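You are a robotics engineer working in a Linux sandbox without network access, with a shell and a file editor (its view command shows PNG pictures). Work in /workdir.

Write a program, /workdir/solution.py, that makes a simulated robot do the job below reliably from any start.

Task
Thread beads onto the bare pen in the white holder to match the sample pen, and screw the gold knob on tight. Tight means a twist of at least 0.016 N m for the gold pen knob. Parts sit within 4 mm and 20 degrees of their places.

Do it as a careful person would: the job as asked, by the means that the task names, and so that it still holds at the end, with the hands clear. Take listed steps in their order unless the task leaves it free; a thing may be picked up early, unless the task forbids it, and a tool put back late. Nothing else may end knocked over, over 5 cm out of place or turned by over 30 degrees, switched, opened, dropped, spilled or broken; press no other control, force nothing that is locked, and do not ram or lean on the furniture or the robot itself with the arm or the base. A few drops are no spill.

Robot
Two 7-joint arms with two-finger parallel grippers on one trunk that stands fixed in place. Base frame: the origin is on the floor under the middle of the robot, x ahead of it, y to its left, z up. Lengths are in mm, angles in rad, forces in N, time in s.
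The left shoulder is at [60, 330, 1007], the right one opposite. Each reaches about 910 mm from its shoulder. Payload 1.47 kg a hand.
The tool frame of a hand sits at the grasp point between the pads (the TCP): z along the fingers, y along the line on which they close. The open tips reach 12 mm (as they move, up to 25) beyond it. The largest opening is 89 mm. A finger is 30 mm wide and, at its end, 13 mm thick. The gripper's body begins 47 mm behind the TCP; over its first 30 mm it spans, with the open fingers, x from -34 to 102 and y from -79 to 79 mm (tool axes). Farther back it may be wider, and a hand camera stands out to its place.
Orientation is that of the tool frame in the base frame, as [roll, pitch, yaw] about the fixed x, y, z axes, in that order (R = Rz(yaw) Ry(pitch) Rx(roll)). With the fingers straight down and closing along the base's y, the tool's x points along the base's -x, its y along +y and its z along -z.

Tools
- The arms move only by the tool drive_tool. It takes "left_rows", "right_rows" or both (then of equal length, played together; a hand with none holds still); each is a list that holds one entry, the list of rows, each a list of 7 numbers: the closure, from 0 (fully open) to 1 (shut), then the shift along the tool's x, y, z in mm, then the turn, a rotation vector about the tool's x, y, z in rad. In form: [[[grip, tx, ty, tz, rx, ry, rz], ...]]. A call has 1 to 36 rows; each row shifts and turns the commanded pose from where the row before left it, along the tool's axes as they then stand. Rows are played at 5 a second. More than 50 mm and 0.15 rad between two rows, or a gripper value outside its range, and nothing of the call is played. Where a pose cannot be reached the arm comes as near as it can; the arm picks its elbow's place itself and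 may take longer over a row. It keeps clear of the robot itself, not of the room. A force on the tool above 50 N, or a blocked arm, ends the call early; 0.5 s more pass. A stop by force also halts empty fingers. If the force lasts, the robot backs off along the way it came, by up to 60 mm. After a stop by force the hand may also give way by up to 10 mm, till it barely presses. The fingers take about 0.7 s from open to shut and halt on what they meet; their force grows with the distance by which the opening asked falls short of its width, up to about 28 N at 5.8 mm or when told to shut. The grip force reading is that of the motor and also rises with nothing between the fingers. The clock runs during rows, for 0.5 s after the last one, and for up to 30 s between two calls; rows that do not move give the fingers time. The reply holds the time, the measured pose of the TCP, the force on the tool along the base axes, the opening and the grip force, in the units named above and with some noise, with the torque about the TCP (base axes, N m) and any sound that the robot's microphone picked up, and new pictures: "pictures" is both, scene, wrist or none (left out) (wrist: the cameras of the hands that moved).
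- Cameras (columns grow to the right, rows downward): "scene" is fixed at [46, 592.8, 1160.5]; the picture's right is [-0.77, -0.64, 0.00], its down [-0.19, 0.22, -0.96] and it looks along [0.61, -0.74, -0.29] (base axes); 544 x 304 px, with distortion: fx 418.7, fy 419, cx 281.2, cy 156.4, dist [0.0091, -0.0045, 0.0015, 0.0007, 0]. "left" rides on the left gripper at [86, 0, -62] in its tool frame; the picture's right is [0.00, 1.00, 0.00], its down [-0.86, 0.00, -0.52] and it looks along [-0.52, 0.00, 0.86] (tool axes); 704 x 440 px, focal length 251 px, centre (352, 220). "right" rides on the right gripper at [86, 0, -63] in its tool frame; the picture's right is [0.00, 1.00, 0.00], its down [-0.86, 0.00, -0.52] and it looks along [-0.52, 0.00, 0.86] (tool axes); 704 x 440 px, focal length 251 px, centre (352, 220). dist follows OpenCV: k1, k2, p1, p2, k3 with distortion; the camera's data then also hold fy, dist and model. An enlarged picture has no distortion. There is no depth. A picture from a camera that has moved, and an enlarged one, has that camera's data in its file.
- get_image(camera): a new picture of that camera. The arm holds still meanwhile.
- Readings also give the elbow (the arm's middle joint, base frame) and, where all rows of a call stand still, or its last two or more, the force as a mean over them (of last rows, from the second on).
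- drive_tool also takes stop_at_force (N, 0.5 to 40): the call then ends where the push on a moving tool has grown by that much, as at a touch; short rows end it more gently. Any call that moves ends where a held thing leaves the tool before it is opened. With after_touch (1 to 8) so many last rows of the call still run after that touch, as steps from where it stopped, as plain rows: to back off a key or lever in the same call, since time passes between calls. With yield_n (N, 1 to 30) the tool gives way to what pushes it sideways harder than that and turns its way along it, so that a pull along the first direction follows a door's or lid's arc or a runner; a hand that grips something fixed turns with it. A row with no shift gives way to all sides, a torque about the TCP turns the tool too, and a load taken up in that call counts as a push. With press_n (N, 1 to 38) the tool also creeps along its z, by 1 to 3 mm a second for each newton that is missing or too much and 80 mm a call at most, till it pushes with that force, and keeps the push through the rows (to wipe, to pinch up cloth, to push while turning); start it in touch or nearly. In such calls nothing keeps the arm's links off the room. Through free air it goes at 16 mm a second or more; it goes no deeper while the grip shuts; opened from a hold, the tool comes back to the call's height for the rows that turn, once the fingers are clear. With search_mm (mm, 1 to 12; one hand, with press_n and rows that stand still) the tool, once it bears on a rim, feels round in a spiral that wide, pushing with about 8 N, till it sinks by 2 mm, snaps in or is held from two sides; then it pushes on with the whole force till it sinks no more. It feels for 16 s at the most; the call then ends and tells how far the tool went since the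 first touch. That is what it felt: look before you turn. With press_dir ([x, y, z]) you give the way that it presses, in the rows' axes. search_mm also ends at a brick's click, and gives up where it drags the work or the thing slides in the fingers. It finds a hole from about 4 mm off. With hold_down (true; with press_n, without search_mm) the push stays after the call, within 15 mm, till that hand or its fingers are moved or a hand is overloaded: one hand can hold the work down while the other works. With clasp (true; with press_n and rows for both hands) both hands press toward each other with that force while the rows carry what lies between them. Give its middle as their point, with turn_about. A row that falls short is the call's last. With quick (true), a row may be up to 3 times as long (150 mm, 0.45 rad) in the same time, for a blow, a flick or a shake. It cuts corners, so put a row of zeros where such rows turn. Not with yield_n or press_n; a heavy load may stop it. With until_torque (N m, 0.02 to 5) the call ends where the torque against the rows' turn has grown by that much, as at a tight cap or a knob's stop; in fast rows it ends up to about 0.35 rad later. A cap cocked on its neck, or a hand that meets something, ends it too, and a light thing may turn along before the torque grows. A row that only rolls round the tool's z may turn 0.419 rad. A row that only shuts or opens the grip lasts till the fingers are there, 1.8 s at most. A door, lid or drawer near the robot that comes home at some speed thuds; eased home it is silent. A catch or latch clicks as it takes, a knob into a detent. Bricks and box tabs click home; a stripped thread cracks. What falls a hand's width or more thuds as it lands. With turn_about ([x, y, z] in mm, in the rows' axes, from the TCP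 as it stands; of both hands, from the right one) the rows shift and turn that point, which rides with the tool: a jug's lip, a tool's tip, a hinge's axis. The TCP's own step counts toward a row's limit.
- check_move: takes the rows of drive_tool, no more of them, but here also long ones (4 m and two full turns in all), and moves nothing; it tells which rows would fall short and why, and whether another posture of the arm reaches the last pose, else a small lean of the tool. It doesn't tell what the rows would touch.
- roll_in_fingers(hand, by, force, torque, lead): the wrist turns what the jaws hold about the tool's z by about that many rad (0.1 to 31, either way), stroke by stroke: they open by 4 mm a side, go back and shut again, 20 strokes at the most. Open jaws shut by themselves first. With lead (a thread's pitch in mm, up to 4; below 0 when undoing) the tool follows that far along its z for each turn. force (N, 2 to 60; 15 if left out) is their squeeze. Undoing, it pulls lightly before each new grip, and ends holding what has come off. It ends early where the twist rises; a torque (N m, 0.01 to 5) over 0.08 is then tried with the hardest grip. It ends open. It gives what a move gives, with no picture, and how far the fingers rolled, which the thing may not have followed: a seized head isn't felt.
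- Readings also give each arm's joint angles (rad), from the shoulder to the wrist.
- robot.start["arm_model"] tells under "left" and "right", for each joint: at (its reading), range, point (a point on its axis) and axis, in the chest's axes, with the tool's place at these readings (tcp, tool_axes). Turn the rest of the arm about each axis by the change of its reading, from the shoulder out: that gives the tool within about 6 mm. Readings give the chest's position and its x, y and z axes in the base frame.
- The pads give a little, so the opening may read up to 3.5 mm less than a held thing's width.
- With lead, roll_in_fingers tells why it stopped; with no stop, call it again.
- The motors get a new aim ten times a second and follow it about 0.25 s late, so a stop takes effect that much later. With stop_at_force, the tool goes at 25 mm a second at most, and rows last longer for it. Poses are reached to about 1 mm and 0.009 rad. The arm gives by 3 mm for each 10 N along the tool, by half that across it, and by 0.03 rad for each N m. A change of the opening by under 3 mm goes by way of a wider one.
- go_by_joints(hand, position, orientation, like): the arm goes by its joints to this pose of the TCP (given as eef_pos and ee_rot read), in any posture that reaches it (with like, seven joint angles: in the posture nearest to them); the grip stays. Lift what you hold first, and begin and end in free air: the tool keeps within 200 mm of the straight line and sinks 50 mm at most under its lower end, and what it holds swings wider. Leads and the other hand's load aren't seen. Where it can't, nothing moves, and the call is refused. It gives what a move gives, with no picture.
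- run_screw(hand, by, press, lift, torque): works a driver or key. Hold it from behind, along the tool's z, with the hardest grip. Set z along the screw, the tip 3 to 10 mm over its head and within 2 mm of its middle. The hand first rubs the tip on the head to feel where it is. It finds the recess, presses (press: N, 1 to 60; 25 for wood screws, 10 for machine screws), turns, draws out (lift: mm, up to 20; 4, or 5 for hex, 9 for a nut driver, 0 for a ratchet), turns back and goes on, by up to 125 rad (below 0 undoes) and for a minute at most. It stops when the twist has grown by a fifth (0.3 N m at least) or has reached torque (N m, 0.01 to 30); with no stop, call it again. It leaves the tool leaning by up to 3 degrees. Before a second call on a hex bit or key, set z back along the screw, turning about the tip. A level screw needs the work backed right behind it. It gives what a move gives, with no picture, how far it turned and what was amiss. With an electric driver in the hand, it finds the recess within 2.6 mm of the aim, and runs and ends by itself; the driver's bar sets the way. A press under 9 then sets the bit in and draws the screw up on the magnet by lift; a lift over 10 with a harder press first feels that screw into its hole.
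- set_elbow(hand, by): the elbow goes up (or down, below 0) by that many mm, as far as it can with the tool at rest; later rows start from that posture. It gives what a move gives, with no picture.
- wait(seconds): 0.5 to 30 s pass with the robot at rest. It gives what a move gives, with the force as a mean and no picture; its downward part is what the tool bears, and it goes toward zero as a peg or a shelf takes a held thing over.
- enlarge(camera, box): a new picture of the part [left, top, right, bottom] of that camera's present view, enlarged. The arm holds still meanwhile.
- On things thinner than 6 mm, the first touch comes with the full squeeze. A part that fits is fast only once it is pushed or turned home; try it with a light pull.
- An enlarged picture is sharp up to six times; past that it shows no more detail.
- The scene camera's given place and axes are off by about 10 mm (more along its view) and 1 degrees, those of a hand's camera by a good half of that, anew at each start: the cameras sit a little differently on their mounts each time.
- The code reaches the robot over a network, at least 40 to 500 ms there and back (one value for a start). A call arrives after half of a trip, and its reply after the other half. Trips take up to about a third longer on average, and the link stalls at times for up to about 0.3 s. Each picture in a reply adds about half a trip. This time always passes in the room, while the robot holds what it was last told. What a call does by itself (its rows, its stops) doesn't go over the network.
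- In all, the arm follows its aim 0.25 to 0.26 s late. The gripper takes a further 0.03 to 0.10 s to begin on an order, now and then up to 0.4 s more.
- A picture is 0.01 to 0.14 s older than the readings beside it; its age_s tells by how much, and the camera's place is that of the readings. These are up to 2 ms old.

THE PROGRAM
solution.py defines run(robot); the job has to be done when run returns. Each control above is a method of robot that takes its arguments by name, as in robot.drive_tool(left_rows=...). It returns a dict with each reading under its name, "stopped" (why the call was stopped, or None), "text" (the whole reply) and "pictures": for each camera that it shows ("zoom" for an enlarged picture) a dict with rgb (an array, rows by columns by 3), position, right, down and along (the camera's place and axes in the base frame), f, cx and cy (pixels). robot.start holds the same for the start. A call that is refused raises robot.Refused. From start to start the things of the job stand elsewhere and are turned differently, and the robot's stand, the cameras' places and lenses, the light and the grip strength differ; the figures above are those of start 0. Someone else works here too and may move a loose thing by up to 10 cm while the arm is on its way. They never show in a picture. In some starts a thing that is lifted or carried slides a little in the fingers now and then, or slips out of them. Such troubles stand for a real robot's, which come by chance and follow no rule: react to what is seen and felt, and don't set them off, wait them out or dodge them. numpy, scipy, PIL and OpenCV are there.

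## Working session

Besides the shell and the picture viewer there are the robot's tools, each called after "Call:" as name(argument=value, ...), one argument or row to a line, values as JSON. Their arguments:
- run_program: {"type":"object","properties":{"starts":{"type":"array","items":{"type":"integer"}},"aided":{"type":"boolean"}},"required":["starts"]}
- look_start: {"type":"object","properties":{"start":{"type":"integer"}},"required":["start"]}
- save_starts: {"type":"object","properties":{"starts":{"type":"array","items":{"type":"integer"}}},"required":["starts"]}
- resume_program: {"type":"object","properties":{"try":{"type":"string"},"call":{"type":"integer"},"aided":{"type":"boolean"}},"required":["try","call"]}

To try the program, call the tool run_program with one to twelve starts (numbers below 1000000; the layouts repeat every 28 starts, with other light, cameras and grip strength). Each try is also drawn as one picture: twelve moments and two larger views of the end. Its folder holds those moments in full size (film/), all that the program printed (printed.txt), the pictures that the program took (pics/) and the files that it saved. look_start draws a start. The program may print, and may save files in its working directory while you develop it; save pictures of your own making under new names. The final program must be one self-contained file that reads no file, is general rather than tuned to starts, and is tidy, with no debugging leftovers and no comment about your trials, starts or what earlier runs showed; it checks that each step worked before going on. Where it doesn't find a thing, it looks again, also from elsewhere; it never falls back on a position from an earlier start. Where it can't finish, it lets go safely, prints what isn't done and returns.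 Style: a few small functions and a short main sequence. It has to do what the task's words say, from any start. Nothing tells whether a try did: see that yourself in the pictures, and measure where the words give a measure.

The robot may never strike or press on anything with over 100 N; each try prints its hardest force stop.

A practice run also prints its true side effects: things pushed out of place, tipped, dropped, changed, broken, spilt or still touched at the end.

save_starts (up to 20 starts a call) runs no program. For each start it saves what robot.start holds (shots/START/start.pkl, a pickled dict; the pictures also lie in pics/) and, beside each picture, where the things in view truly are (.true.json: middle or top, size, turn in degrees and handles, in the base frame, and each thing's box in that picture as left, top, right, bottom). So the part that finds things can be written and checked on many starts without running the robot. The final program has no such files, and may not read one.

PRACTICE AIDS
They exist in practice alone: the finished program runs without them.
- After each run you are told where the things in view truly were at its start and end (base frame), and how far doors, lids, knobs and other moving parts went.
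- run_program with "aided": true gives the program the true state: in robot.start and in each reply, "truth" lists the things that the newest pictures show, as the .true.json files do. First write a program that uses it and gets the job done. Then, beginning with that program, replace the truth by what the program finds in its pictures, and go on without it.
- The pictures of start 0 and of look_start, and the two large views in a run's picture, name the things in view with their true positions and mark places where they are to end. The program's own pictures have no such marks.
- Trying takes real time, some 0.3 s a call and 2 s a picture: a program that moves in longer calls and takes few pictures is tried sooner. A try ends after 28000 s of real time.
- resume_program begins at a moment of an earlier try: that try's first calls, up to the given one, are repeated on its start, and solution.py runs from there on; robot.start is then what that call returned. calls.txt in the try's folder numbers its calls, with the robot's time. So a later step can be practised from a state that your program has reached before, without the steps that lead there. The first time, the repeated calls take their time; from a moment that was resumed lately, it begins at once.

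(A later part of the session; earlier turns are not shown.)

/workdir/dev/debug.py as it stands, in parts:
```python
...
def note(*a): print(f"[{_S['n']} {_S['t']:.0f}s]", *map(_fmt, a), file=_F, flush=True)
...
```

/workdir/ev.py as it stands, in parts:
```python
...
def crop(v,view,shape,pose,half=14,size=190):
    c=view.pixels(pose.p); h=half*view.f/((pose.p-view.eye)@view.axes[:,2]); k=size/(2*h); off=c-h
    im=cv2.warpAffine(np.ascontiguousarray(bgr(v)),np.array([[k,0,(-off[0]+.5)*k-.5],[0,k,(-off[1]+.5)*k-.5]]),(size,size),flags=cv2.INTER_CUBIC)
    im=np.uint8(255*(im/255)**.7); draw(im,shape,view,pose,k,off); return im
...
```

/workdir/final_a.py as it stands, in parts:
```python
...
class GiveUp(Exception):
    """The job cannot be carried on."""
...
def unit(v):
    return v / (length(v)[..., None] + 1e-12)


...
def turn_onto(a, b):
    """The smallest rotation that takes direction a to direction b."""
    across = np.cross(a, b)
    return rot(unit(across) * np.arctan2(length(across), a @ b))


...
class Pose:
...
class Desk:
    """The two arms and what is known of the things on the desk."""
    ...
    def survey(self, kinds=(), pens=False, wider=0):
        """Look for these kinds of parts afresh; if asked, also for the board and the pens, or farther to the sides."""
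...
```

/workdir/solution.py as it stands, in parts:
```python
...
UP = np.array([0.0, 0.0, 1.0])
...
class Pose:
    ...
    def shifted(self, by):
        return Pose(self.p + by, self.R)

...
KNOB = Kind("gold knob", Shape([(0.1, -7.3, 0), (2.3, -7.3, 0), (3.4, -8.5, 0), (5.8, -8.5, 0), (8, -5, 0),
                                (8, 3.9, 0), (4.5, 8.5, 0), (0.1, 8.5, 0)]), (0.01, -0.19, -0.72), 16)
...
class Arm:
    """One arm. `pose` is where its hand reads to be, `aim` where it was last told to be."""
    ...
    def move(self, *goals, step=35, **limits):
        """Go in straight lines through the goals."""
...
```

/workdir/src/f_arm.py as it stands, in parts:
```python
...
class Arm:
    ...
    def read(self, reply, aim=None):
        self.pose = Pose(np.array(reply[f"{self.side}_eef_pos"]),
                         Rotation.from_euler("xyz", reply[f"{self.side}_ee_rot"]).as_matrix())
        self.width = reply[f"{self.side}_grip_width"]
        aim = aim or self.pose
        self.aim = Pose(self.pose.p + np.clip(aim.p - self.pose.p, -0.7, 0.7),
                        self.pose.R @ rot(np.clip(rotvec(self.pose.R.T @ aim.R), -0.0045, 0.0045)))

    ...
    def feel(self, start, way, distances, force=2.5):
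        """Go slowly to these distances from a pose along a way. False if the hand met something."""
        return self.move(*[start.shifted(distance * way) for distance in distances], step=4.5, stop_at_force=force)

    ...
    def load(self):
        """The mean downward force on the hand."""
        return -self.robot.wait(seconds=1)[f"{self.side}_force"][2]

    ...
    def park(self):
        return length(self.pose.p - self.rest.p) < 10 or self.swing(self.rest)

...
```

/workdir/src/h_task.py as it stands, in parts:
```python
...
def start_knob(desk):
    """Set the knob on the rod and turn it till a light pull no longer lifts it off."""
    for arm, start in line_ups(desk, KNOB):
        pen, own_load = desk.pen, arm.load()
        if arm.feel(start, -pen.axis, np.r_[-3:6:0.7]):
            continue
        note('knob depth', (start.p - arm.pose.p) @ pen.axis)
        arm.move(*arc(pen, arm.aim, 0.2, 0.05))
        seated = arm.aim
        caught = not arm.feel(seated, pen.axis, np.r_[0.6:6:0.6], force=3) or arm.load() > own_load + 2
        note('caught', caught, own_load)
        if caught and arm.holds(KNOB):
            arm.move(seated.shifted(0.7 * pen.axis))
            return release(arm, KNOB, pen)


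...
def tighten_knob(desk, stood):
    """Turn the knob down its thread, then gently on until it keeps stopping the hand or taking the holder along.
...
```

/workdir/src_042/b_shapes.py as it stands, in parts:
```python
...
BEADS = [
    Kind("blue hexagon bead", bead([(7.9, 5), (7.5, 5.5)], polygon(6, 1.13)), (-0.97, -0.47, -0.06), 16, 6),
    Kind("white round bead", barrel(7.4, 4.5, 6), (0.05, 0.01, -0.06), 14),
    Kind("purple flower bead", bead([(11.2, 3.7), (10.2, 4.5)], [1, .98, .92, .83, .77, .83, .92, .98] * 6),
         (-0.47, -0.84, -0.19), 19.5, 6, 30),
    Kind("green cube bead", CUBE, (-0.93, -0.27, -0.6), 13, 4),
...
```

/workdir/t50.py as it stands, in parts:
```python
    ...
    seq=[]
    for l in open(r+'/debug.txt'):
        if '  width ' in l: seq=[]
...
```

```bash
cd /workdir && python3 -c "
from PIL import Image
import glob
d='runs/043_start206/'
ims=[Image.open(d+'film/'+n).convert('RGB') for n in ['06_421s.png','07_581s.png','08_756s.png','09_886s.png']]
print(ims[0].size)
w,h=ims[0].size
cr=[im.crop((int(w*0.15),int(h*0.1),int(w*0.6),h)).resize((int(w*0.45*1.6*544/w),int(h*0.9*1.6*544/w))) for im in ims]
W,H=cr[0].size
m=Image.new('RGB',(W*4,H))
for i,c in enumerate(cr): m.paste(c,(i*W,0))
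m.save('pics/m1.png')
names=['357','362','370','380','382','384','393','395','400','402','407','410']
ims=[Image.open(d+'pics/'+n+'_zoom.png').convert('RGB').resize((400,250)) for n in names]
from PIL import ImageDraw
m=Image.new('RGB',(1600,750))
for i,c in enumerate(ims):
    ImageDraw.Draw(c).text((3,3),names[i],fill=(255,255,0)); m.paste(c,(i%4*400,i//4*250))
m.save('pics/m2.png')
"; cat src/d_fit.py
```

```text
(640, 400)

# ---------------------------------------------------------------- fitting shapes to pictures

def edge_score(shape, view, p, R, blur, toll=0.0, creases=True):
    """For many poses at once: the length (mm) of the shape's visible edges that the picture bears out, less a toll."""
    sight = np.einsum("nij,ni->nj", R, view.eye - p)
    one, other = (sight @ side.T - (side * shape.ends[:, 0]).sum(1) for side in shape.sides)
    facing = np.minimum(one, other) > 0.25 * length(sight)[:, None]
    pose, edge = np.nonzero((one * other < 0) | (facing & shape.crease & creases))
    pixels = view.pixels(p[pose, None] + shape.ends[edge] @ R[pose].transpose(0, 2, 1))
    run = (pixels[:, 1] - pixels[:, 0]) @ [1, 1j] + 1e-9
    seen = sample(view.edges(blur), pixels.mean(1)) @ [1, 1j]
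    gain = ((seen * np.conj(run) / run).real - toll) * abs(run)
    return np.bincount(pose, gain, len(p)) * ((p - view.eye) @ view.axes[:, 2]) / view.f


def fit_of(shape, views, blur):
    return lambda p, R: sum(edge_score(shape, view, p, R, blur) for view in views) / len(views)


def climb(score, p, R, shift, turn, rounds=12, brood=24):
    """Improve each of the poses by a random search that narrows to a fifth of the given steps."""
    for scale in np.geomspace(1, 0.2, rounds):
        steps = scale * rng.normal(size=(len(p), brood, 6)) * (rng.random((len(p), brood, 6)) < 0.6)
        steps[:, 0] = 0
        new_p = (p[:, None] + steps[..., :3] * shift).reshape(-1, 3)
        new_R = rot((steps[..., 3:] * turn).reshape(-1, 3)) @ np.repeat(R, brood, 0)
        values = score(new_p, new_R).reshape(-1, brood)
        chosen = values.argmax(1) + brood * np.arange(len(p))
        p, R = new_p[chosen], new_R[chosen]
    return p, R, values.max(1)


def best(count, p, R, values):
    order = np.argsort(-values)[:count]
    return p[order], R[order]


def winner(p, R, values):
    return Pose(p[values.argmax()], R[values.argmax()]), values.max()


def spun(count):
    return rot(rng.uniform(0, 2 * np.pi, (count, 1)) * UP)


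def locate(kind, view, place, strictness):
    """The pose of a part that lies about this place; None if it is not there. Only beads are taken to lean."""
    coarse, middle, fine = (fit_of(kind.shape, [view], blur) for blur in (6, 2, 1))
    free = UP if kind is KNOB else np.ones(3)
    lying = spun(500) @ rot([np.pi / 2, 0, 0]) if kind is KNOB else Rotation.random(500, rng).as_matrix()
    turns = np.r_[spun(300), lying]
    p = place + rng.uniform(-4, 4, (len(turns), 3)) * [1, 1, 0]
    p, R = best(2, *climb(coarse, *best(12, p, turns, coarse(p, turns)), [1.5, 1.5, 0], 0.25 * free, 7))
    p, R = np.r_[p, p[0] + rng.normal(0, 0.3, (len(turns), 3))], np.r_[R, turns]
    p, R = best(4, *climb(middle, *best(16, p, R, middle(p, R)), [0.6, 0.6, 0], 0.2 * free, 7))
    R = np.r_[R, rot([[0, 0, np.pi / 2], [0, 0, -np.pi / 2]]) @ R[0]]
    p, R = np.tile(p[[0, 1, 2, 3, 0, 0]], (2, 1)), np.r_[R, R @ rot([np.pi, 0, 0])]
    p, R = best(5, *climb(middle, p, R, [0.6, 0.6, 0], 0.2 * free, 6, 16))
    pose, value = winner(*climb(fine, p, R, [0.4, 0.4, 0], 0.07 * free, 10, 16))
    inside = pose.p + 0.7 * kind.shape.points[::7] @ pose.R.T
    colour = np.mean(likeness(sample(view.light, view.pixels(inside)), kind.colour) ** 0.25)
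    vivid = length(tint(np.array(kind.colour))) > 0.2
    outline = edge_score(kind.shape, view, pose.p[None], pose.R[None], 1, creases=False)[0] / kind.shape.radius
    note('locate', kind.name, value / kind.shape.radius, colour, outline)
    distinct = colour > 0.45 if vivid else colour > 0.67 and outline > 2.45 * strictness ** 0.5
    return pose if distinct and value > 4.3 * strictness * kind.shape.radius else None


def at_rest(kind, sightings, board):
    """The pose of a lying part from (view, pose) pairs: set level, and as high as the lines of sight agree."""
    def joint(shift, R):
        return sum(edge_score(kind.shape, view, pose.p + shift, R, 2) for view, pose in sightings)

    turns = np.array([pose.R for _, pose in sightings])
    if kind is not KNOB:
        turns = np.r_[turns, Rotation.random(600, rng).as_matrix()]
    shifts = np.zeros((len(turns), 3))
    seeds = best(6, shifts, turns, joint(shifts, turns))
    R = winner(*climb(joint, *seeds, 0.2, 0.12 * (UP if kind is KNOB else 1)))[0].R
    upright = abs(R[2, 2])
    if not 0.26 < upright < 0.94:
        R = turn_onto(R[:, 2], unit(R[:, 2] * (UP if upright > 0.5 else 1 - UP))) @ R
    supports = np.r_[TABLE, BOARD:BOARD + 30]
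    middles = supports[:, None] - (kind.shape.points @ R[2]).min()
    places = np.array([view.eye + (pose.p - view.eye) * (middles - view.eye[2]) / (pose.p - view.eye)[2]
                       for view, pose in sightings])
    usual = TABLE if off_board(board, places[-1, 1], -3 if upright > 0.94 else 4) > 0 else BOARD
    doubt = length(places[0] - places[-1]) + 2 * (supports != usual) + (supports > BOARD)
    doubt[0] += 50 * (off_board(board, places[-1, 0]) == 0)
    return Pose(places[-1, doubt.argmin()], R)


def follow(kind, view, guess):
    """The pose of a held part that is expected near the guess; its axis is changed only on clear evidence."""
    ray = unit(guess.p - view.eye)

    def near_guess(blur):
        return lambda p, R: (edge_score(kind.shape, view, p, R, blur, 0.25 / blur ** 0.5)
                             - 0.5 * length(p - guess.p) - 2 * ((p - guess.p) @ ray) ** 2)

    def search(turn):
        spread = rng.normal(size=(2, 1200, 3)) * rng.random((2, 1200, 1))
        p, R = guess.p + 4 * np.cross(ray, spread[0]), rot(0.4 * turn * spread[1]) @ guess.R
        p, R = best(4, *climb(near_guess(4), *best(12, p, R, near_guess(4)(p, R)), 0.8, 0.15 * turn, 8))
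        return winner(*climb(near_guess(1.5), p, R, 0.35, 0.06 * turn))

    (level, value), (tilted, more) = search(UP), search(np.ones(3))
    note('follow', kind.name, value, more - value, np.degrees(length(tilted.axis - level.axis)))
    return tilted if more > min(value + 15, 2.3 * value + 1) and length(tilted.axis - level.axis) > 0.17 else level


def rod_tip(views, pen):
    """The rod's tip where both of two close views show it, or None."""
    def support(blur):
        def score(p, R):
            end, past = (np.array([edge_score(shape, view, p, R, blur) for view in views])
                         for shape in (ROD_END, PAST_ROD))
            return np.sqrt(np.maximum(end - np.maximum(past, 0), 0).prod(0)) * (1 - 0.04 * length(p - pen.at(TIP_Z)))
        return score

    p = pen.at(TIP_Z) + grid(*[np.arange(-8, 8.1, 0.6)] * 2, np.arange(-4, 4.1, 1.6))
    R = np.tile(pen.R, (len(p), 1, 1))
    p, R = best(6, *climb(support(3), *best(20, p, R, support(4)(p, R)), [0.4, 0.4, 1], 0, 6))
    pose, value = winner(*climb(support(1.2), p, R, [0.2, 0.2, 0.6], 0))
    note('rod_tip', value)
    return pose.p if value > 3 else None


def track(pen, views):
    """The pose of the finished pen after it has moved a little or turned clockwise; None if its knob is not seen."""
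    def at_knob(blur):
        def score(p, R):
            off = p - pen.at(KNOB_Z)
            return fit_of(KNOB.shape, views, blur)(p, R) * (1 - 0.01 * length(off)) - 0.2 * (off @ pen.axis) ** 2
        return score

    def whole(blur):
        return lambda p, R: fit_of(FINISHED_PEN, views, blur)(p - KNOB_Z * R[..., 2], R)

    p, R = pen.at(KNOB_Z) + grid(*[np.arange(-15, 15.1, 1)] * 2, [0]), np.tile(pen.R, (31 ** 2, 1, 1))
    free = np.array([1, 1, 2.5 * (length(views[0].eye - views[1].eye) > 50)])   # the height shows only from two sides
    p, R = best(3, *climb(at_knob(2), *best(12, p, R, at_knob(3)(p, R)), 0.6 * free, 0, 6))
    knob, value = winner(*climb(at_knob(1), p, R, 0.25 * free, 0, 8))
    R = turn_onto(pen.axis, unit(knob.p - pen.p)) @ pen.R @ rot(rng.uniform(-1.1, 0.3, (1500, 1)) * UP)
    p, R = np.tile(knob.p, (1500, 1)), rot(rng.normal(0, 0.02, (1500, 3)) * (1 - UP)) @ R
    p, R = best(3, *climb(whole(2), *best(12, p, R, whole(4)(p, R)), 0, [0.01, 0.01, 0.05], 6))
    pose, _ = winner(*climb(whole(1), p, R, 0, [0.003, 0.003, 0.02], 8))
    note('track', value / KNOB.shape.radius)
    return pose.shifted(-KNOB_Z * pose.axis) if value > 2 * KNOB.shape.radius else None


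def beads_on(pen, view, top):
    """The kinds of the beads on a pen from the bottom up to a height, read as bands of colour on its near side."""
    toward = unit(np.cross(pen.axis, np.cross(view.eye - pen.p, pen.axis)))
    frame = np.array([np.cross(pen.axis, toward), toward, pen.axis])
    strip = grid(np.arange(-4, 4.1), [7], np.arange(COLLAR_Z + 3, top, 0.5)).reshape(9, -1, 3)
    light = sample(view.light, view.pixels(pen.p + strip @ frame))
    labels = np.argmax([likeness(light, kind.colour).mean(0) for kind in BEADS], 0)
    bands = [k for k, run in groupby(cv2.medianBlur(np.uint8([labels]), 5)[0]) if len(list(run)) >= 7]
    return [BEADS[k] for k, _ in groupby(bands)]
```

View /workdir/pics/m1.png

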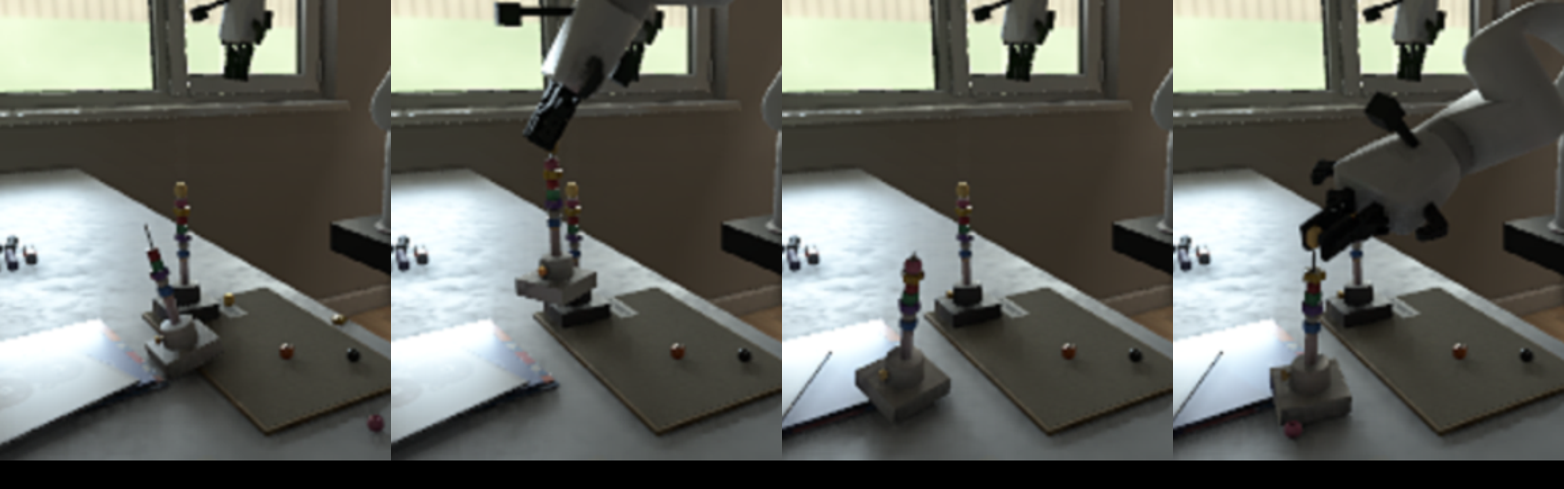

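View /workdir/pics/m2.png

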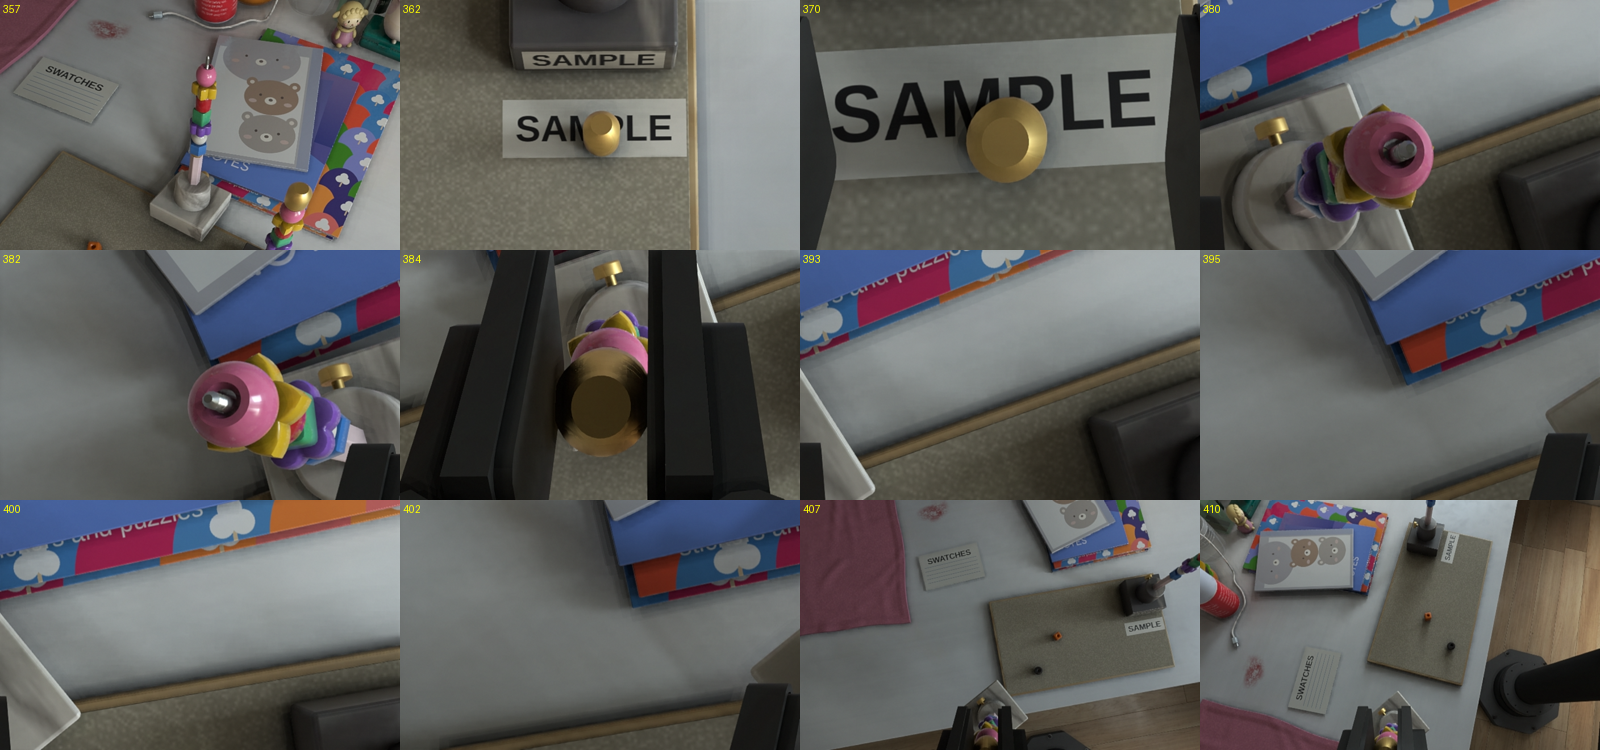

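```bash
cd /workdir && grep -H -E "knob depth|caught" runs/0{31,32,34,39,41,42}_*/printed.txt | sed 's#runs/##; s#/printed.txt##' | cut -c1-110 | paste - - | head -90; cat dev/debug.py dev/seat.py dev/resume.py; cat mk.sh fin.sh
```

```text
# ======== development hooks
import pickle, time, traceback
np.set_printoptions(precision=2, suppress=True, linewidth=200)
_LOG, _F, _S = [], open('debug.txt', 'w'), dict(t=0, truth={}, n=0)
def _fmt(x): return f'{x:.2f}' if isinstance(x, float) else str(x)
def note(*a): print(f"[{_S['n']} {_S['t']:.0f}s]", *map(_fmt, a), file=_F, flush=True)
class _Robot:
    def __init__(s, r): s.r, s.start, s.Refused = r, r.start, r.Refused
    def __getattr__(s, name):
        def call(**k):
            try: r = getattr(s.r, name)(**k)
            except s.Refused as e: note('REFUSED', name, str(e)[:200], k if name == 'go_by_joints' else ''); raise
            _S['n'] += 1; _S['t'] = r.get('time_s', _S['t'])
            for t in r.get('truth') or []:
                if 'size' in t: _S['truth'][t['name']] = t
            extra = [l for l in r['text'].split('\n') if any(w in l for w in ('sound', 'heard', 'short', 'microphone'))]
            if name == 'drive_tool':
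                side = 'left' if 'left_rows' in k else 'right'; _S['last'] = r
                if r['stopped']: note('   stopped', str(r['stopped'])[:70], np.array(r[side + '_force']), np.array(r[side + '_moment']))
            if extra: note('   text', extra)
            for side in ('left', 'right'):
                q = r.get(side + '_joint angles')
                if q:
                    odd = abs(q[4]) > 1.5 or q[5] < -0.3 or abs(q[2]) > 1.0
                    if odd and name in ('drive_tool', 'go_by_joints') and q != _S.get('q' + side) and (k.get('hand') == side or side + '_rows' in k) and not k.get('quick') and length(np.array(q) - _S.get('q' + side, 0)) > 0.25: note('   posture', side, np.array(q), 'z', r[side + '_eef_pos'][2]); _S['q' + side] = q
            return r
        return call
def _keep(v): return dict(png=v.png, eye=v.eye, axes=v.axes, f=v.f, centre=v.centre, grey=v.grey, n=v.n)
_vi = View.__init__
def _init(s, picture, mount=np.zeros(6), grey=np.zeros(3)):
    _vi(s, picture, mount, grey); s.grey = grey; s.n = _S['n']; s.rgb = picture['rgb']
View.__init__ = _init
View.png = property(lambda s: cv2.imencode('.png', s.rgb)[1])
def _plain(x):
    if isinstance(x, View): return _keep(x)
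    if isinstance(x, Pose): return ('pose', x.p, x.R)
    if isinstance(x, Kind): return x.name
    if isinstance(x, (list, tuple)): return [_plain(y) for y in x]
    return x
def _show(x):
    if isinstance(x, Pose): return f'{x.p} ax{x.axis}'
    if isinstance(x, (list, tuple)): return ' '.join(_show(y) for y in x)
    if isinstance(x, Kind): return x.name[:3]
    return _fmt(x)
def _wrap(name, keep=True):
    f = globals()[name]
    def g(*a):
        r = f(*a); tr = ''
        key = 'bare pen stand' if name in ('rod_tip', 'track') else a[0].name.replace('gold', 'gold pen') if isinstance(a[0], Kind) else None
        if key in _S['truth']: t = _S['truth'][key]; tr = f"TRUE {t['centre']} tilt {t['tilt']}"
        if name == 'track' and r and tr:
            k = _S['truth']['gold pen knob']; yaw = np.degrees(np.arctan2(r.R[1, 0], r.R[0, 0]))
            note('  track knob', r.at(KNOB_Z).round(1), 'err', (r.at(KNOB_Z) - k['centre']).round(1), 'tilt', float(np.degrees(np.arccos(min(1, r.axis[2])))), t['tilt'], 'yaw', t['yaw'], 'err', float((yaw - t['yaw'] + 45) % 90 - 45), 'kyaw', k['yaw'])
        else: note('  ' + name, '->', _show(r), tr)
        if keep: _LOG.append((name, _plain(a), _plain(r), _S['truth'].get(key)))
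        return r
    globals()[name] = g
for _n in ('locate', 'follow', 'rod_tip', 'beads_on', 'track'): _wrap(_n)
for _n in ('at_rest', 'find_pens', 'find_board'): _wrap(_n, False)
_sw = Arm.set_width
def _set_width(s, w):
    _sw(s, w)
    if w < 16.1: note('   width', s.side, w, '->', s.width, _S['last'][s.side + '_gripper_force'], np.array(_S['last'][s.side + '_force']), 'at', s.pose.p)
Arm.set_width = _set_width
_pl = Arm.play
def _play(s, rows, goal, **k):
    ok = _pl(s, rows, goal, **k)
    if not ok and not _S['last']['stopped']: note('   OFF', s.side, s.pose.p - goal.p, float(angle_between(s.pose.R, goal.R)))
    return ok
Arm.play = _play
_sv = Desk.survey
def _survey(s, *a, **k):
    note('SURVEY', k); _sv(s, *a, **k); note('  spots', {k.name[:3]: p[0].round().tolist() for k, p in s.spots.items()}, [a.mount for a in s.arms])
Desk.survey = _survey
_run = run
def run(robot):
    try: _run(_Robot(robot))
    except Exception: note(traceback.format_exc()); print(traceback.format_exc()[-600:])
    note('END'); pickle.dump(_LOG, open('log.pkl', 'wb'))

THREAD = 1.5 * PITCH / (2 * np.pi)
_mv = Arm.move
def _move(s, *goals, **k):
    if 'until_torque' not in k: return _mv(s, *goals, **k)
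    a = [np.array(s.robot.wait(seconds=t)[s.side + '_moment']) for t in (1, 1, 1)]
    ok = _mv(s, *goals, **k)
    b = [np.array(s.robot.wait(seconds=t)[s.side + '_moment']) for t in (1, 1, 1)]
    note('  moments', np.array(a)[:, 2], np.array(b)[:, 2])
    return ok
Arm.move = _move
def _run(robot):
    a = robot.get_image(camera='left'); b = robot.get_image(camera='right')
    r = robot.wait(seconds=3); print(r['text'][:900])
    robot.start = {**r, 'pictures': {**a['pictures'], **b['pictures']}}
    desk = Desk(robot); desk.threaded = BEADS[:7]
    for arm in desk.arms:
        if arm.width < 80: arm.set_width(WIDE); arm.move(arm.aim.shifted(50 * UP))
    desk.survey(pens=True)
    try: tighten_knob(desk, desk.pen)
    except GiveUp as e: print(e)
    for arm in desk.arms: arm.park()

def _run(robot):
    a = robot.get_image(camera='left'); b = robot.get_image(camera='right')
    robot.start = {**robot.wait(seconds=0.5), 'pictures': {**a['pictures'], **b['pictures']}}
    desk = Desk(robot); desk.threaded = BEADS[:7]
    for arm in desk.arms:
        if arm.width < 80: arm.set_width(WIDE); arm.move(arm.aim.shifted(50 * UP))
    desk.survey(pens=True)
    try: tighten_knob(desk, desk.pen)
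    except GiveUp as e: print(e)
    for arm in desk.arms: arm.park()
cat src/*.py dev/debug.py $1 > solution.py; python -m py_compile solution.py
cat src/*.py | grep -v "note(" > solution.py; python -m py_compile solution.py
```

```bash
cd /workdir && for f in runs/0{31,32,34,39,41,42}_*/debug.txt; do s=$(echo $f | sed 's#runs/##; s#/debug.txt##'); n=${s##*start}; echo "$s L$((n%28)) $(grep -B1 -A2 -E 'knob depth' $f | grep -v '^--' | sed -E 's/\[[0-9]+ [0-9]+s\] *//; s/stopped [^[]*/stop /' | tr '\n' '|' | cut -c1-190)"; done
```

```text
031_start57 L1 stop [-0.3  0.3  0.2] [ 0.   -0.01  0.  ]|knob depth 1.55|stop [ 0.3 -0.6 -1.4] [ 0.   -0.02 -0.03]|caught True 0.10|
031_start58 L2 stop [-1.6  0.5  0.5] [-0.01 -0.02  0.01]|knob depth 1.69|stop [-0.4 -0.3 -0.6] [-0.03  0.02 -0.01]|caught True 0.10|
031_start59 L3 stop [ 1.3  0.2 -0.5] [ 0.   -0.03  0.03]|knob depth 1.45|stop [ 0.1  0.8 -1.7] [ 0.02 -0.02 -0.02]|caught True 0.40|
031_start64 L8 stop [0.  0.4 1.6] [0.03 0.03 0.  ]|knob depth 0.39|caught False -0.20|rod_tip 7.02|stop [ 0.5 -0.2 -1.4] [-0.03  0.02  0.01]|knob depth 3.87|caught True 0.20|strokes 9.32 right 4.19 0.00|
031_start65 L9 
031_start66 L10 stop [0.5 1.8 1.1] [ 0.03 -0.03  0.01]|knob depth 3.20|stop [-0.4  0.  -2.3] [-0.01 -0.06  0.01]|caught True -0.50|
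031_start67 L11 stop [-0.8 -0.6  0.1] [0.03 0.   0.01]|knob depth 1.49|stop [ 0.2 -0.5 -1.5] [-0.01  0.01  0.01]|caught True 0.30|
031_start72 L16 stop [0.2 0.6 0. ] [0.03 0.01 0.  ]|knob depth 1.51|stop [ 0.2  0.4 -1.2] [-0.01  0.04  0.03]|caught True -0.30|
031_start73 L17 stop [ 1.   0.5 -1. ] [ 0.    0.   -0.01]|knob depth 2.57|stop [-0.3  0.  -1.6] [-0.03 -0.02 -0.03]|caught True -0.30|
031_start74 L18 stop [ 0.9  1.3 -0.5] [ 0.03 -0.04  0.01]|knob depth 1.72|caught True -0.40|strokes 13.57 right 4.19 0.00|
031_start75 L19 stop [ 0.6  0.4 -0.3] [-0.02  0.01 -0.04]|knob depth 1.98|stop [ 0.6  1.3 -0.8] [-0.01  0.05  0.01]|caught True 1.00|
031_start77 L21 
032_start105 L21 stop [ 0.  -0.3 -0.4] [0.01 0.02 0.03]|knob depth 2.32|caught True 0.40|strokes 31.30 left 1.40 60.00|
032_start62 L6 stop [-0.3 -0.3  0.3] [0.   0.   0.01]|knob depth 2.24|stop [-0.8 -0.3 -1.2] [-0.02  0.04  0.01]|caught True -0.10|
032_start63 L7 stop [-0.7 -1.  -0.2] [ 0.04 -0.02 -0.01]|knob depth 1.70|stop [-0.7  0.2 -1.3] [0.01 0.03 0.03]|caught True -0.50|
032_start68 L12 stop [-1.3 -0.5 -1. ] [0.01 0.05 0.01]|knob depth 1.79|stop [-0.4  0.2 -1.2] [-0.02  0.03 -0.01]|caught True 0.40|
032_start69 L13 stop [1.4 0.1 0.6] [-0.01 -0.05 -0.02]|knob depth 1.57|stop [ 1.2 -0.3 -0.6] [-0.01 -0.03 -0.01]|caught True -0.80|
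032_start71 L15 stop [ 1.6 -0.4  0.9] [-0.07 -0.04 -0.01]|knob depth 1.18|stop [1.2 0.4 0.8] [ 0.01 -0.03  0.  ]|caught True -0.10|
032_start79 L23 stop [-0.9 -0.8  0.1] [-0.02  0.01  0.  ]|knob depth 2.61|caught True 0.60|strokes 12.61 right 4.01 0.00|
032_start80 L24 stop [0.2 0.4 1.3] [ 0.   -0.03  0.01]|knob depth -1.88|caught False -0.10|rod_tip 6.62|stop [-0.5  0.1  1.7] [ 0.01 -0.01 -0.01]|knob depth -1.70|caught False -0.10|rod_tip 6.30|stop [-1.  
032_start81 L25 stop [ 0.5 -0.3  1.3] [0.   0.   0.02]|knob depth 1.49|stop [ 0.   1.8 -1.4] [-0.01 -0.04  0.01]|caught True -0.10|
032_start82 L26 stop [-0.6 -0.3  0.2] [ 0.    0.02 -0.03]|knob depth 1.94|stop [ 1.   0.1 -0.8] [ 0.03 -0.05 -0.03]|caught True -0.00|
032_start83 L27 stop [0.2 0.1 0.9] [-0.06  0.    0.  ]|knob depth 1.59|stop [ 0.1 -0.9 -0.8] [-0.07  0.   -0.01]|caught True 0.60|
032_start93 L9 
034_start112 L0 stop [-0.2  0.1 -0.2] [ 0.02 -0.06 -0.02]|knob depth 2.02|stop [-0.7  1.1 -1.9] [ 0.03 -0.03 -0.01]|caught True -0.20|
034_start113 L1 stop [ 2.   0.5 -0.4] [ 0.02 -0.03 -0.03]|knob depth 2.37|caught True 0.90|strokes 9.38 right 4.19 0.00|
034_start114 L2 stop [ 1.4  1.4 -0.7] [ 0.02  0.02 -0.02]|knob depth 1.26|stop [ 0.2  0.7 -0.3] [-0.02  0.    0.02]|caught True -0.10|
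034_start116 L4 stop [-1.   0.1 -0.4] [ 0.   -0.01 -0.02]|knob depth 2.47|stop [-0.6  0.3 -1.4] [0.01 0.   0.06]|caught True 0.20|
034_start118 L6 stop [-0.1  0.3 -0.4] [-0.01  0.01 -0.03]|knob depth 2.44|stop [-0.8  0.6 -0.8] [0.02 0.02 0.01]|caught True 0.80|
034_start121 L9 
034_start122 L10 stop [-0.3  0.9  0.2] [ 0.05  0.02 -0.03]|knob depth 2.22|caught True 0.50|strokes 26.11 left 1.75 55.00|
034_start125 L13 stop [ 0.7 -0.5 -1. ] [ 0.01 -0.02  0.03]|knob depth 1.77|stop [-0.5 -0.1 -0.7] [-0.04  0.01  0.  ]|caught True 0.80|
034_start126 L14 stop [0.7 0.3 0.1] [ 0.    0.   -0.01]|knob depth 1.04|stop [ 0.5 -0.7 -0.9] [ 0.    0.06 -0.02]|caught True 0.30|
034_start131 L19 stop [-1.  -0.5  0.6] [-0.02  0.    0.01]|knob depth 1.39|caught False 0.40|rod_tip 6.60|stop [0.4 0.9 1.7] [-0.01 -0.05  0.04]|knob depth 2.28|caught True 0.40|strokes 29.30 left 1.57 60.00
034_start136 L24 stop [-0.9  0.5  0.6] [-0.04 -0.01 -0.01]|knob depth -0.57|caught False -0.70|rod_tip 6.07|stop [0.5 0.1 1.6] [-0.03  0.01 -0.01]|knob depth -1.17|caught False 0.40|rod_tip 7.67|stop [-0.2  
034_start139 L27 stop [0.5 0.5 0.7] [-0.03 -0.01 -0.01]|knob depth 1.46|stop [ 0.7 -0.3 -0.4] [-0.07 -0.01 -0.05]|caught True -0.00|
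039_start140 L0 stop [ 0.1 -0.1  0.2] [ 0.01  0.03 -0.04]|knob depth 0.38|stop [ 0.4 -0.1 -1.1] [0.04 0.02 0.03]|caught True 0.20|
039_start141 L1 stop [ 0.7 -1.   0. ] [-0.03 -0.06  0.  ]|knob depth 1.44|stop [ 0.1 -1.3 -2.5] [-0.04 -0.01 -0.01]|caught True 1.00|
039_start142 L2 stop [-0.7  0.3 -0.1] [-0.01  0.01  0.03]|knob depth 1.80|stop [ 0.   0.2 -0.4] [-0.01  0.04  0.02]|caught True -0.40|
039_start143 L3 
039_start144 L4 stop [-1.3 -1.2  0.3] [-0.02 -0.02 -0.03]|knob depth 2.08|stop [-0.4  0.3 -1.2] [-0.02 -0.03  0.  ]|caught True 0.30|
039_start145 L5 stop [0.8 0.6 0.8] [-0.07 -0.04  0.01]|knob depth 1.90|stop [ 1.   1.1 -2. ] [ 0.04 -0.05  0.03]|caught True 0.40|
039_start146 L6 stop [-0.4 -1.8 -0.2] [ 0.04 -0.05 -0.02]|knob depth 0.83|caught True -0.00|strokes 19.92 left 1.92 25.00|
039_start147 L7 stop [ 1.1 -0.5  0.2] [-0.02  0.03 -0.01]|knob depth 1.99|stop [ 1.2 -1.3 -1.2] [ 0.03  0.02 -0.02]|caught True -0.20|
039_start148 L8 stop [-0.3 -0.1  0.2] [-0.02  0.03  0.  ]|knob depth 1.76|stop [ 0.5  0.1 -1.8] [-0.05  0.04 -0.01]|caught True 0.50|
039_start149 L9 
039_start150 L10 
039_start151 L11 stop [ 0.8  1.8 -0.1] [-0.03 -0.03  0.01]|knob depth 0.71|caught True 0.30|strokes 9.33 right 4.19 0.00|
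041_start152 L12 stop [-0.3  1.   0.2] [ 0.01 -0.05 -0.02]|knob depth 2.01|stop [-0.5 -0.1 -0.8] [ 0.04 -0.01  0.03]|caught True 0.30|
041_start154 L14 stop [-1.  -0.6  0. ] [-0.01 -0.01 -0.01]|knob depth 1.98|stop [ 0.1 -0.6 -0.9] [-0.02  0.01  0.02]|caught True 0.70|
041_start155 L15 stop [0.6 0.5 0.9] [-0.05  0.04  0.02]|knob depth 1.09|caught True 0.70|strokes 9.33 right 4.19 0.00|
041_start157 L17 stop [0.3 0.3 0.8] [ 0.07 -0.03  0.  ]|knob depth 1.46|stop [ 0.6  0.1 -1.1] [ 0.03 -0.01  0.02]|caught True -0.20|
041_start159 L19 stop [-0.4  0.3  1.4] [-0.01  0.01  0.03]|knob depth 2.69|stop [ 0.9  0.7 -2.2] [ 0.02 -0.02  0.01]|caught True 0.10|
041_start160 L20 
041_start161 L21 stop [ 0.4 -0.9 -0.1] [ 0.06 -0.01  0.01]|knob depth 3.60|stop [-0.6  0.  -1.9] [ 0.04 -0.06  0.03]|caught True 0.20|
041_start162 L22 stop [-0.7  0.3  0. ] [0.08 0.01 0.  ]|knob depth 1.99|caught True -0.30|strokes 26.83 right 1.57 50.00|
041_start165 L25 stop [-0.7  1.1  1.2] [ 0.04  0.04 -0.03]|knob depth 2.07|stop [-1.   0.4 -1. ] [0.04 0.04 0.01]|caught True -0.30|
041_start167 L27 stop [0.4 0.2 0.2] [-0.05  0.01  0.03]|knob depth 1.74|stop [ 0.3 -0.6 -1.6] [-0.08  0.04  0.03]|caught True 0.80|
041_start172 L4 stop [-0.4  0.5  1. ] [-0.03  0.03  0.  ]|knob depth 2.21|stop [ 0.6 -0.1 -1.9] [-0.03  0.01 -0.01]|caught True 0.30|
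041_start178 L10 stop [ 1.1 -0.4  0.7] [ 0.06 -0.12  0.  ]|knob depth 2.56|stop [ 0.3 -0.8 -0.8] [ 0.07 -0.04 -0.04]|caught True -1.20|
042_start153 L13 stop [0.5 0.1 0.1] [-0.02  0.   -0.02]|knob depth 2.27|stop [-0.7  0.2 -1. ] [-0.03  0.01 -0.01]|caught True 0.20|
042_start156 L16 stop [-0.7  0.3 -1.2] [ 0.01 -0.04 -0.03]|knob depth 0.84|stop [-0.8 -0.7 -1.7] [0.01 0.04 0.03]|caught True -0.00|
042_start158 L18 stop [ 0.4 -0.3 -0.1] [ 0.   -0.03 -0.01]|knob depth 1.25|stop [ 0.1 -0.1 -1.8] [0.04 0.03 0.02]|caught True 0.90|
042_start163 L23 stop [ 0.1  0.6 -0.1] [ 0.02  0.01 -0.02]|knob depth 1.62|stop [-0.4 -0.9 -0.5] [0.01 0.   0.01]|caught True 0.20|
042_start164 L24 stop [-0.4  1.   2.2] [-0.02  0.    0.01]|knob depth -1.92|caught False -0.20|rod_tip 6.31|stop [ 0.7 -1.   1. ] [-0.01 -0.06  0.02]|knob depth -2.20|caught False 0.30|rod_tip 6.86|stop [-0.
042_start166 L26 stop [-1.2 -0.1  1. ] [ 0.03  0.03 -0.02]|knob depth 1.54|stop [-0.6  0.7 -0.6] [-0.04 -0.02 -0.03]|caught True 0.40|
042_start168 L0 stop [ 0.4  0.4 -0.8] [-0.03  0.   -0.02]|knob depth 2.68|caught True 1.20|strokes 16.03 right 4.01 0.00|
042_start171 L3 stop [-0.8  0.3  0. ] [-0.01  0.03 -0.01]|knob depth 2.16|caught True 0.50|strokes 9.38 right 4.19 0.00|
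042_start173 L5 stop [-0.3  1.3 -0.2] [0.03 0.04 0.01]|knob depth 1.25|caught True -0.00|strokes 26.60 left 1.75 55.00|
042_start175 L7 stop [-0.5  0.2  0.6] [-0.03 -0.01 -0.04]|knob depth 1.46|stop [-1.3 -0.3 -1.4] [-0.01  0.02 -0.01]|caught True -0.20|
042_start177 L9 stop [-0.6 -0.6 -0.6] [-0.03  0.03  0.01]|knob depth 1.77|stop [ 0.1  0.1 -1. ] [0.04 0.01 0.01]|caught True 0.50|
042_start188 L20 stop [-0.5 -0.8 -0.6] [-0.01  0.   -0.01]|knob depth 1.94|stop [-0.3 -0.3 -1.5] [-0.01  0.05  0.02]|caught True -0.00|
```

```bash
cd /workdir && cat > dev/pull.py <<'EOF'

def _run(robot):
    r = robot.wait(seconds=1); print(r['text'][:700])
    robot.start = {**r, 'pictures': {}}
    arm = Arm(robot, 'left'); arm.opening = KNOB.width - 5
    print(arm.pose.p, arm.pose.axis, arm.width)
    F = lambda t: np.array(robot.wait(seconds=t)['left_force'])
    print('at seat', [F(1) for _ in range(3)])
    a = arm.aim
    for dz in (1, 2, 3, 4, 5, 6, 8, 11, 14):
        arm.move(a.shifted(dz * UP), step=1)
        print(dz, arm.pose.p - a.p, [F(1) for _ in range(3)], F(4))
    for t in (0.5, 1, 2, 4, 8):
        v = np.array([F(t) for _ in range(12)]); print('T', t, v.mean(0), v.std(0), v[:, 2])
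    other = np.array([robot.wait(seconds=2)['right_force'] for _ in range(12)]); print(other.mean(0), other.std(0))
EOF
sh mk.sh dev/pull.py; tail -32 solution.py | head -14
```

```text
    if w < 16.1: note('   width', s.side, w, '->', s.width, _S['last'][s.side + '_gripper_force'], np.array(_S['last'][s.side + '_force']), 'at', s.pose.p)
Arm.set_width = _set_width
_pl = Arm.play
def _play(s, rows, goal, **k):
    ok = _pl(s, rows, goal, **k)
    if not ok and not _S['last']['stopped']: note('   OFF', s.side, s.pose.p - goal.p, float(angle_between(s.pose.R, goal.R)))
    return ok
Arm.play = _play
_sv = Desk.survey
def _survey(s, *a, **k):
    note('SURVEY', k); _sv(s, *a, **k); note('  spots', {k.name[:3]: p[0].round().tolist() for k, p in s.spots.items()}, [a.mount for a in s.arms])
Desk.survey = _survey
_run = run
def run(robot):
```

Call:
resume_program(
  try="043_start206",
  call=344,
  aided=true,
)

```text
start 206: the program ran to its end; ended at 930 s after 121 calls; force stops 0; side effects: pen knob is still touched; picture: runs/044_start206/film.png
truly, at the start (base frame, mm): bare pen stand middle [731.0, 20.0, 841.0], turned -89.0 degrees; blue hexagon bead middle [697.0, 182.0, 763.0], turned 67.0 degrees; white round bead middle [511.0, -122.0, 764.0], turned 66.0 degrees; purple flower bead middle [567.0, 314.0, 754.0], turned 41.0 degrees; green cube bead middle [662.0, 259.0, 756.0], turned -40.0 degrees; red barrel bead middle [557.0, 1.0, 764.0], turned -22.0 degrees; yellow star bead middle [491.0, 26.0, 754.0], turned 175.0 degrees; pink round bead middle [613.0, 256.0, 757.0], turned 107.0 degrees; gold pen knob middle [596.0, -98.0, 766.0], turned -32.0 degrees; black round bead middle [551.0, 138.0, 765.0], turned -67.0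 degrees; finished sample pen middle [662.0, -95.0, 849.0], turned -90.0 degrees; orange cube bead middle [612.0, 88.0, 764.0], turned 25.0 degrees
truly, at the end (base frame, mm): bare pen stand middle [734.0, 18.0, 841.0], turned -87.0 degrees; blue hexagon bead middle [735.0, 18.0, 844.0], turned 68.0 degrees; white round bead middle [737.0, 18.0, 855.0], turned 50.0 degrees; purple flower bead middle [739.0, 18.0, 866.0], turned 4.0 degrees; green cube bead middle [741.0, 18.0, 876.0], turned -98.0 degrees; red barrel bead middle [744.0, 18.0, 889.0], turned 37.0 degrees; yellow star bead middle [745.0, 19.0, 900.0], turned -150.0 degrees; pink round bead middle [748.0, 18.0, 911.0], turned 68.0 degrees; gold pen knob middle [754.0, 20.0, 945.0], turned -45.0 degrees; finished sample pen middle [662.0, -95.0, 849.0], turned -90.0 degrees; purple exercise book middle [880.0, -8.0, 760.0], turned -85.0 degrees; plastic sticker wallet middle [903.0, 24.0, 764.0], turned -72.0 degrees; orange cube bead middle [612.0, 88.0, 764.0], turned 25.0 degrees; cream bead board middle [610.0, 35.0, 754.0], turned -90.0 degrees; lower puzzle magazine middle [893.0, -31.0, 752.0], turned -87.0 degrees; colourful sticker magazine middle [901.0, -35.0, 756.0], turned -87.0 degrees
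truly, parts that move: top left drawer slides from 0 (shut) to 360 (open) mm: 0 at the start, 0 to 0 on the way, 0 at the end; middle left drawer slides from 0 (shut) to 360 (open) mm: 0 at the start, 0 to 0 on the way, 0 at the end
time_s: 560.7
left_eef_pos: [755.8, 21.8, 951.8]
left_ee_rot: [3.018, -0.558, -0.257]
left_force: [-0.2, 0.4, -3.2]
left_mean force: [-0.43, 0.48, -2.7]
left_moment: [0.06, -0.02, -0.01]
left_grip_width: 15.7
left_gripper_force: 15.9
left_joint angles: [0.394, 0.67, 0.023, 1.367, 0.056, 0.536, 0.075]
left_elbow: [266.6, 242.2, 1204.4]
right_eef_pos: [380.2, -479.8, 1079.8]
right_ee_rot: [3.14, -0.171, -0.004]
right_force: [0.1, 0.4, -0.6]
right_mean force: [0.06, 0.06, 0.11]
right_moment: [0.01, 0.0, 0.02]
right_grip_width: 28.0
right_gripper_force: 0.1
right_joint angles: [-1.094, -0.628, 0.436, 2.251, 0.372, 1.351, -0.773]
right_elbow: [18.7, -199.4, 1273.2]
chest position: [0.4, -0.2, 100
[755.8  21.8 951.8] [ 0.48 -0.25 -0.84] 15.7
at seat [array([-0.4,  0.4, -1.9]), array([-0.2, -0.8, -0.8]), array([ 0.9,  0.1, -0.5])]
1 [0.3 0.3 0.1] [array([ 0. , -0.5, -0.3]), array([ 1. , -0.1, -1.2]), array([-0.2,  0.9,  0.3])] [ 0.2  0.  -0.1]
2 [-0.4 -0.7  2. ] [array([ 0.2,  0.3, -0.3]), array([ 0.5,  0.1, -0.2]), array([-0.1, -0.1,  1. ])] [ 0.   0.  -0.3]
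3 [0.2 0.3 3.1] [array([ 0.2,  0. , -0.1]), array([0., 0., 0.]), array([0.2, 0.1, 0.5])] [ 0.6  0.  -0.2]
4 [0.1 0.2 4.3] [array([ 0.3,  0.5, -0.2]), array([ 0.1,  0.5, -0.3]), array([ 0.6,  0.2, -0.1])] [0.1 0.3 0.1]
5 [0.2 0.2 5. ] [array([ 0.4, -0.2,  0. ]), array([-0.4,  0.8, -0.4]), array([ 0. ,  0.8, -0.1])] [0.2 0.8 0.7]
6 [-0.5  0.7  6.2] [array([0.2, 0.4, 0.3]), array([-0.6,  0.8,  1.1]), array([ 0. , -0.1, -0.3])] [-0.6 -0.8  0.5]
8 [-0.5  0.6  8.3] [array([-0.1,  0.9, -0.5]), array([-0.4, -1. ,  0. ]), array([ 0. ,  0.1, -0.6])] [-0.2 -0.3 -0.2]
11 [-0.5  0.6 10.3] [array([-0.4,  0.9, -1.3]), array([ 0.5, -0.4,  0.3]), array([ 0.1,  0.5, -0.5])] [ 0.   0.4 -0.1]
14 [ 0.   0.1 14.1] [array([-0.2,  0. ,  0.3]), array([-0.2,  0.3, -0.3]), array([ 0.7, -0.4,  0.4])] [ 0.9 -0.3 -1.3]
T 0.5 [0.09 0.09 0.11] [0.5  0.52 0.4 ] [ 0.   0.   0.4 -0.2  0.4 -0.9 -0.1  0.5  0.6  0.1  0.5  0. ]
T 1 [-0.1   0.14 -0.04] [0.55 0.43 0.46] [-0.6  0.5  0.1 -0.1 -0.9  0.8  0.1  0.4 -0.1 -0.5 -0.3  0.1]
T 2 [-0.03 -0.02 -0.22] [0.52 0.48 0.55] [ 0.4 -0.5  0.2 -0.2  0.   0.2 -0.5  0.7 -1.4 -0.9 -0.3 -0.4]
T 4 [ 0.22  0.02 -0.02] [0.47 0.36 0.41] [ 0.1 -0.2  0.4 -0.1 -0.9 -0.1  0.   0.  -0.7  0.5  0.4  0.3]
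T 8 [-0.01  0.09 -0.04] [0.46 0.52 0.44] [-0.2 -0.5 -0.3  0.2  0.6  0.   0.5 -0.5  0.7  0.  -0.7 -0.3]
[-0.2  -0.26 -0.05] [0.39 0.41 0.42]
```

```bash
cd /workdir && cp -r src src_043 && python3 - <<'EOF'
import re
p='src/h_task.py'; s=open(p).read()
s=s.replace("""        if arm.feel(start, -pen.axis, np.r_[-3:6:0.7]):
            continue
""","""        arm.feel(start, -pen.axis, np.r_[-3:10:0.7])
""")
s=s.replace("or arm.load() > own_load + 2\n        note('caught', caught, own_load)","or arm.load() > own_load + 1.5\n        note('caught', caught, own_load)")
open(p,'w').write(s)
p='src/f_arm.py'; s=open(p).read()
s=s.replace("""        return -self.robot.wait(seconds=1)[f"{self.side}_force"][2]""","""        return -np.mean([self.robot.wait(seconds=0.5)[f"{self.side}_force"][2] for _ in range(5)])""")
open(p,'w').write(s)
p='dev/debug.py'; s=open(p).read()
s=s.replace("_sv = Desk.survey","""_ld = Arm.load
def _load(s):
    v = _ld(s); note('   load', float(v)); return v
Arm.load = _load
_sv = Desk.survey""")
open(p,'w').write(s)
EOF
cat > dev/pull.py <<'EOF'

def line_ups(desk, kind):
    arm = desk.arms[0]
    yield arm, arm.aim.shifted(-5 * desk.pen.axis)
    raise GiveUp('not caught')
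def _run(robot):
    a = robot.get_image(camera='left'); b = robot.get_image(camera='right')
    robot.start = {**robot.wait(seconds=0.5), 'pictures': {**a['pictures'], **b['pictures']}}
    desk = Desk(robot); desk.threaded = BEADS[:7]
    desk.arms[0].opening = KNOB.width - 5; desk.arms[1].opening = 28
    axis = unit(np.array([13., 0, 67])); desk.pen = Pose(np.array([748., 18, 911]) - 158 * axis, turn_onto(UP, axis))
    try:
        start_knob(desk)
        desk.survey(pens=True)
        tighten_knob(desk, desk.pen)
    except GiveUp as e: print(e)
    for arm in desk.arms: arm.park()
EOF
sh mk.sh dev/pull.py; grep -n "TIP_Z\b.*=\|KNOB_Z.*=" src/b_shapes.py; diff -r src src_043
```

```text
78:COLLAR_Z, TIP_Z = 83.5, 172.0           # where the first bead rests and where the rod ends
79:KNOB_Z = 177.0                          # the middle of the knob, half way down its thread
diff -r src/f_arm.py src_043/f_arm.py
142c142
<         return -np.mean([self.robot.wait(seconds=0.5)[f"{self.side}_force"][2] for _ in range(5)])
---
>         return -self.robot.wait(seconds=1)[f"{self.side}_force"][2]
diff -r src/h_task.py src_043/h_task.py
222c222,223
<         arm.feel(start, -pen.axis, np.r_[-3:10:0.7])
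---
>         if arm.feel(start, -pen.axis, np.r_[-3:6:0.7]):
>             continue
226c227
<         caught = not arm.feel(seated, pen.axis, np.r_[0.6:6:0.6], force=3) or arm.load() > own_load + 1.5
---
>         caught = not arm.feel(seated, pen.axis, np.r_[0.6:6:0.6], force=3) or arm.load() > own_load + 2
```

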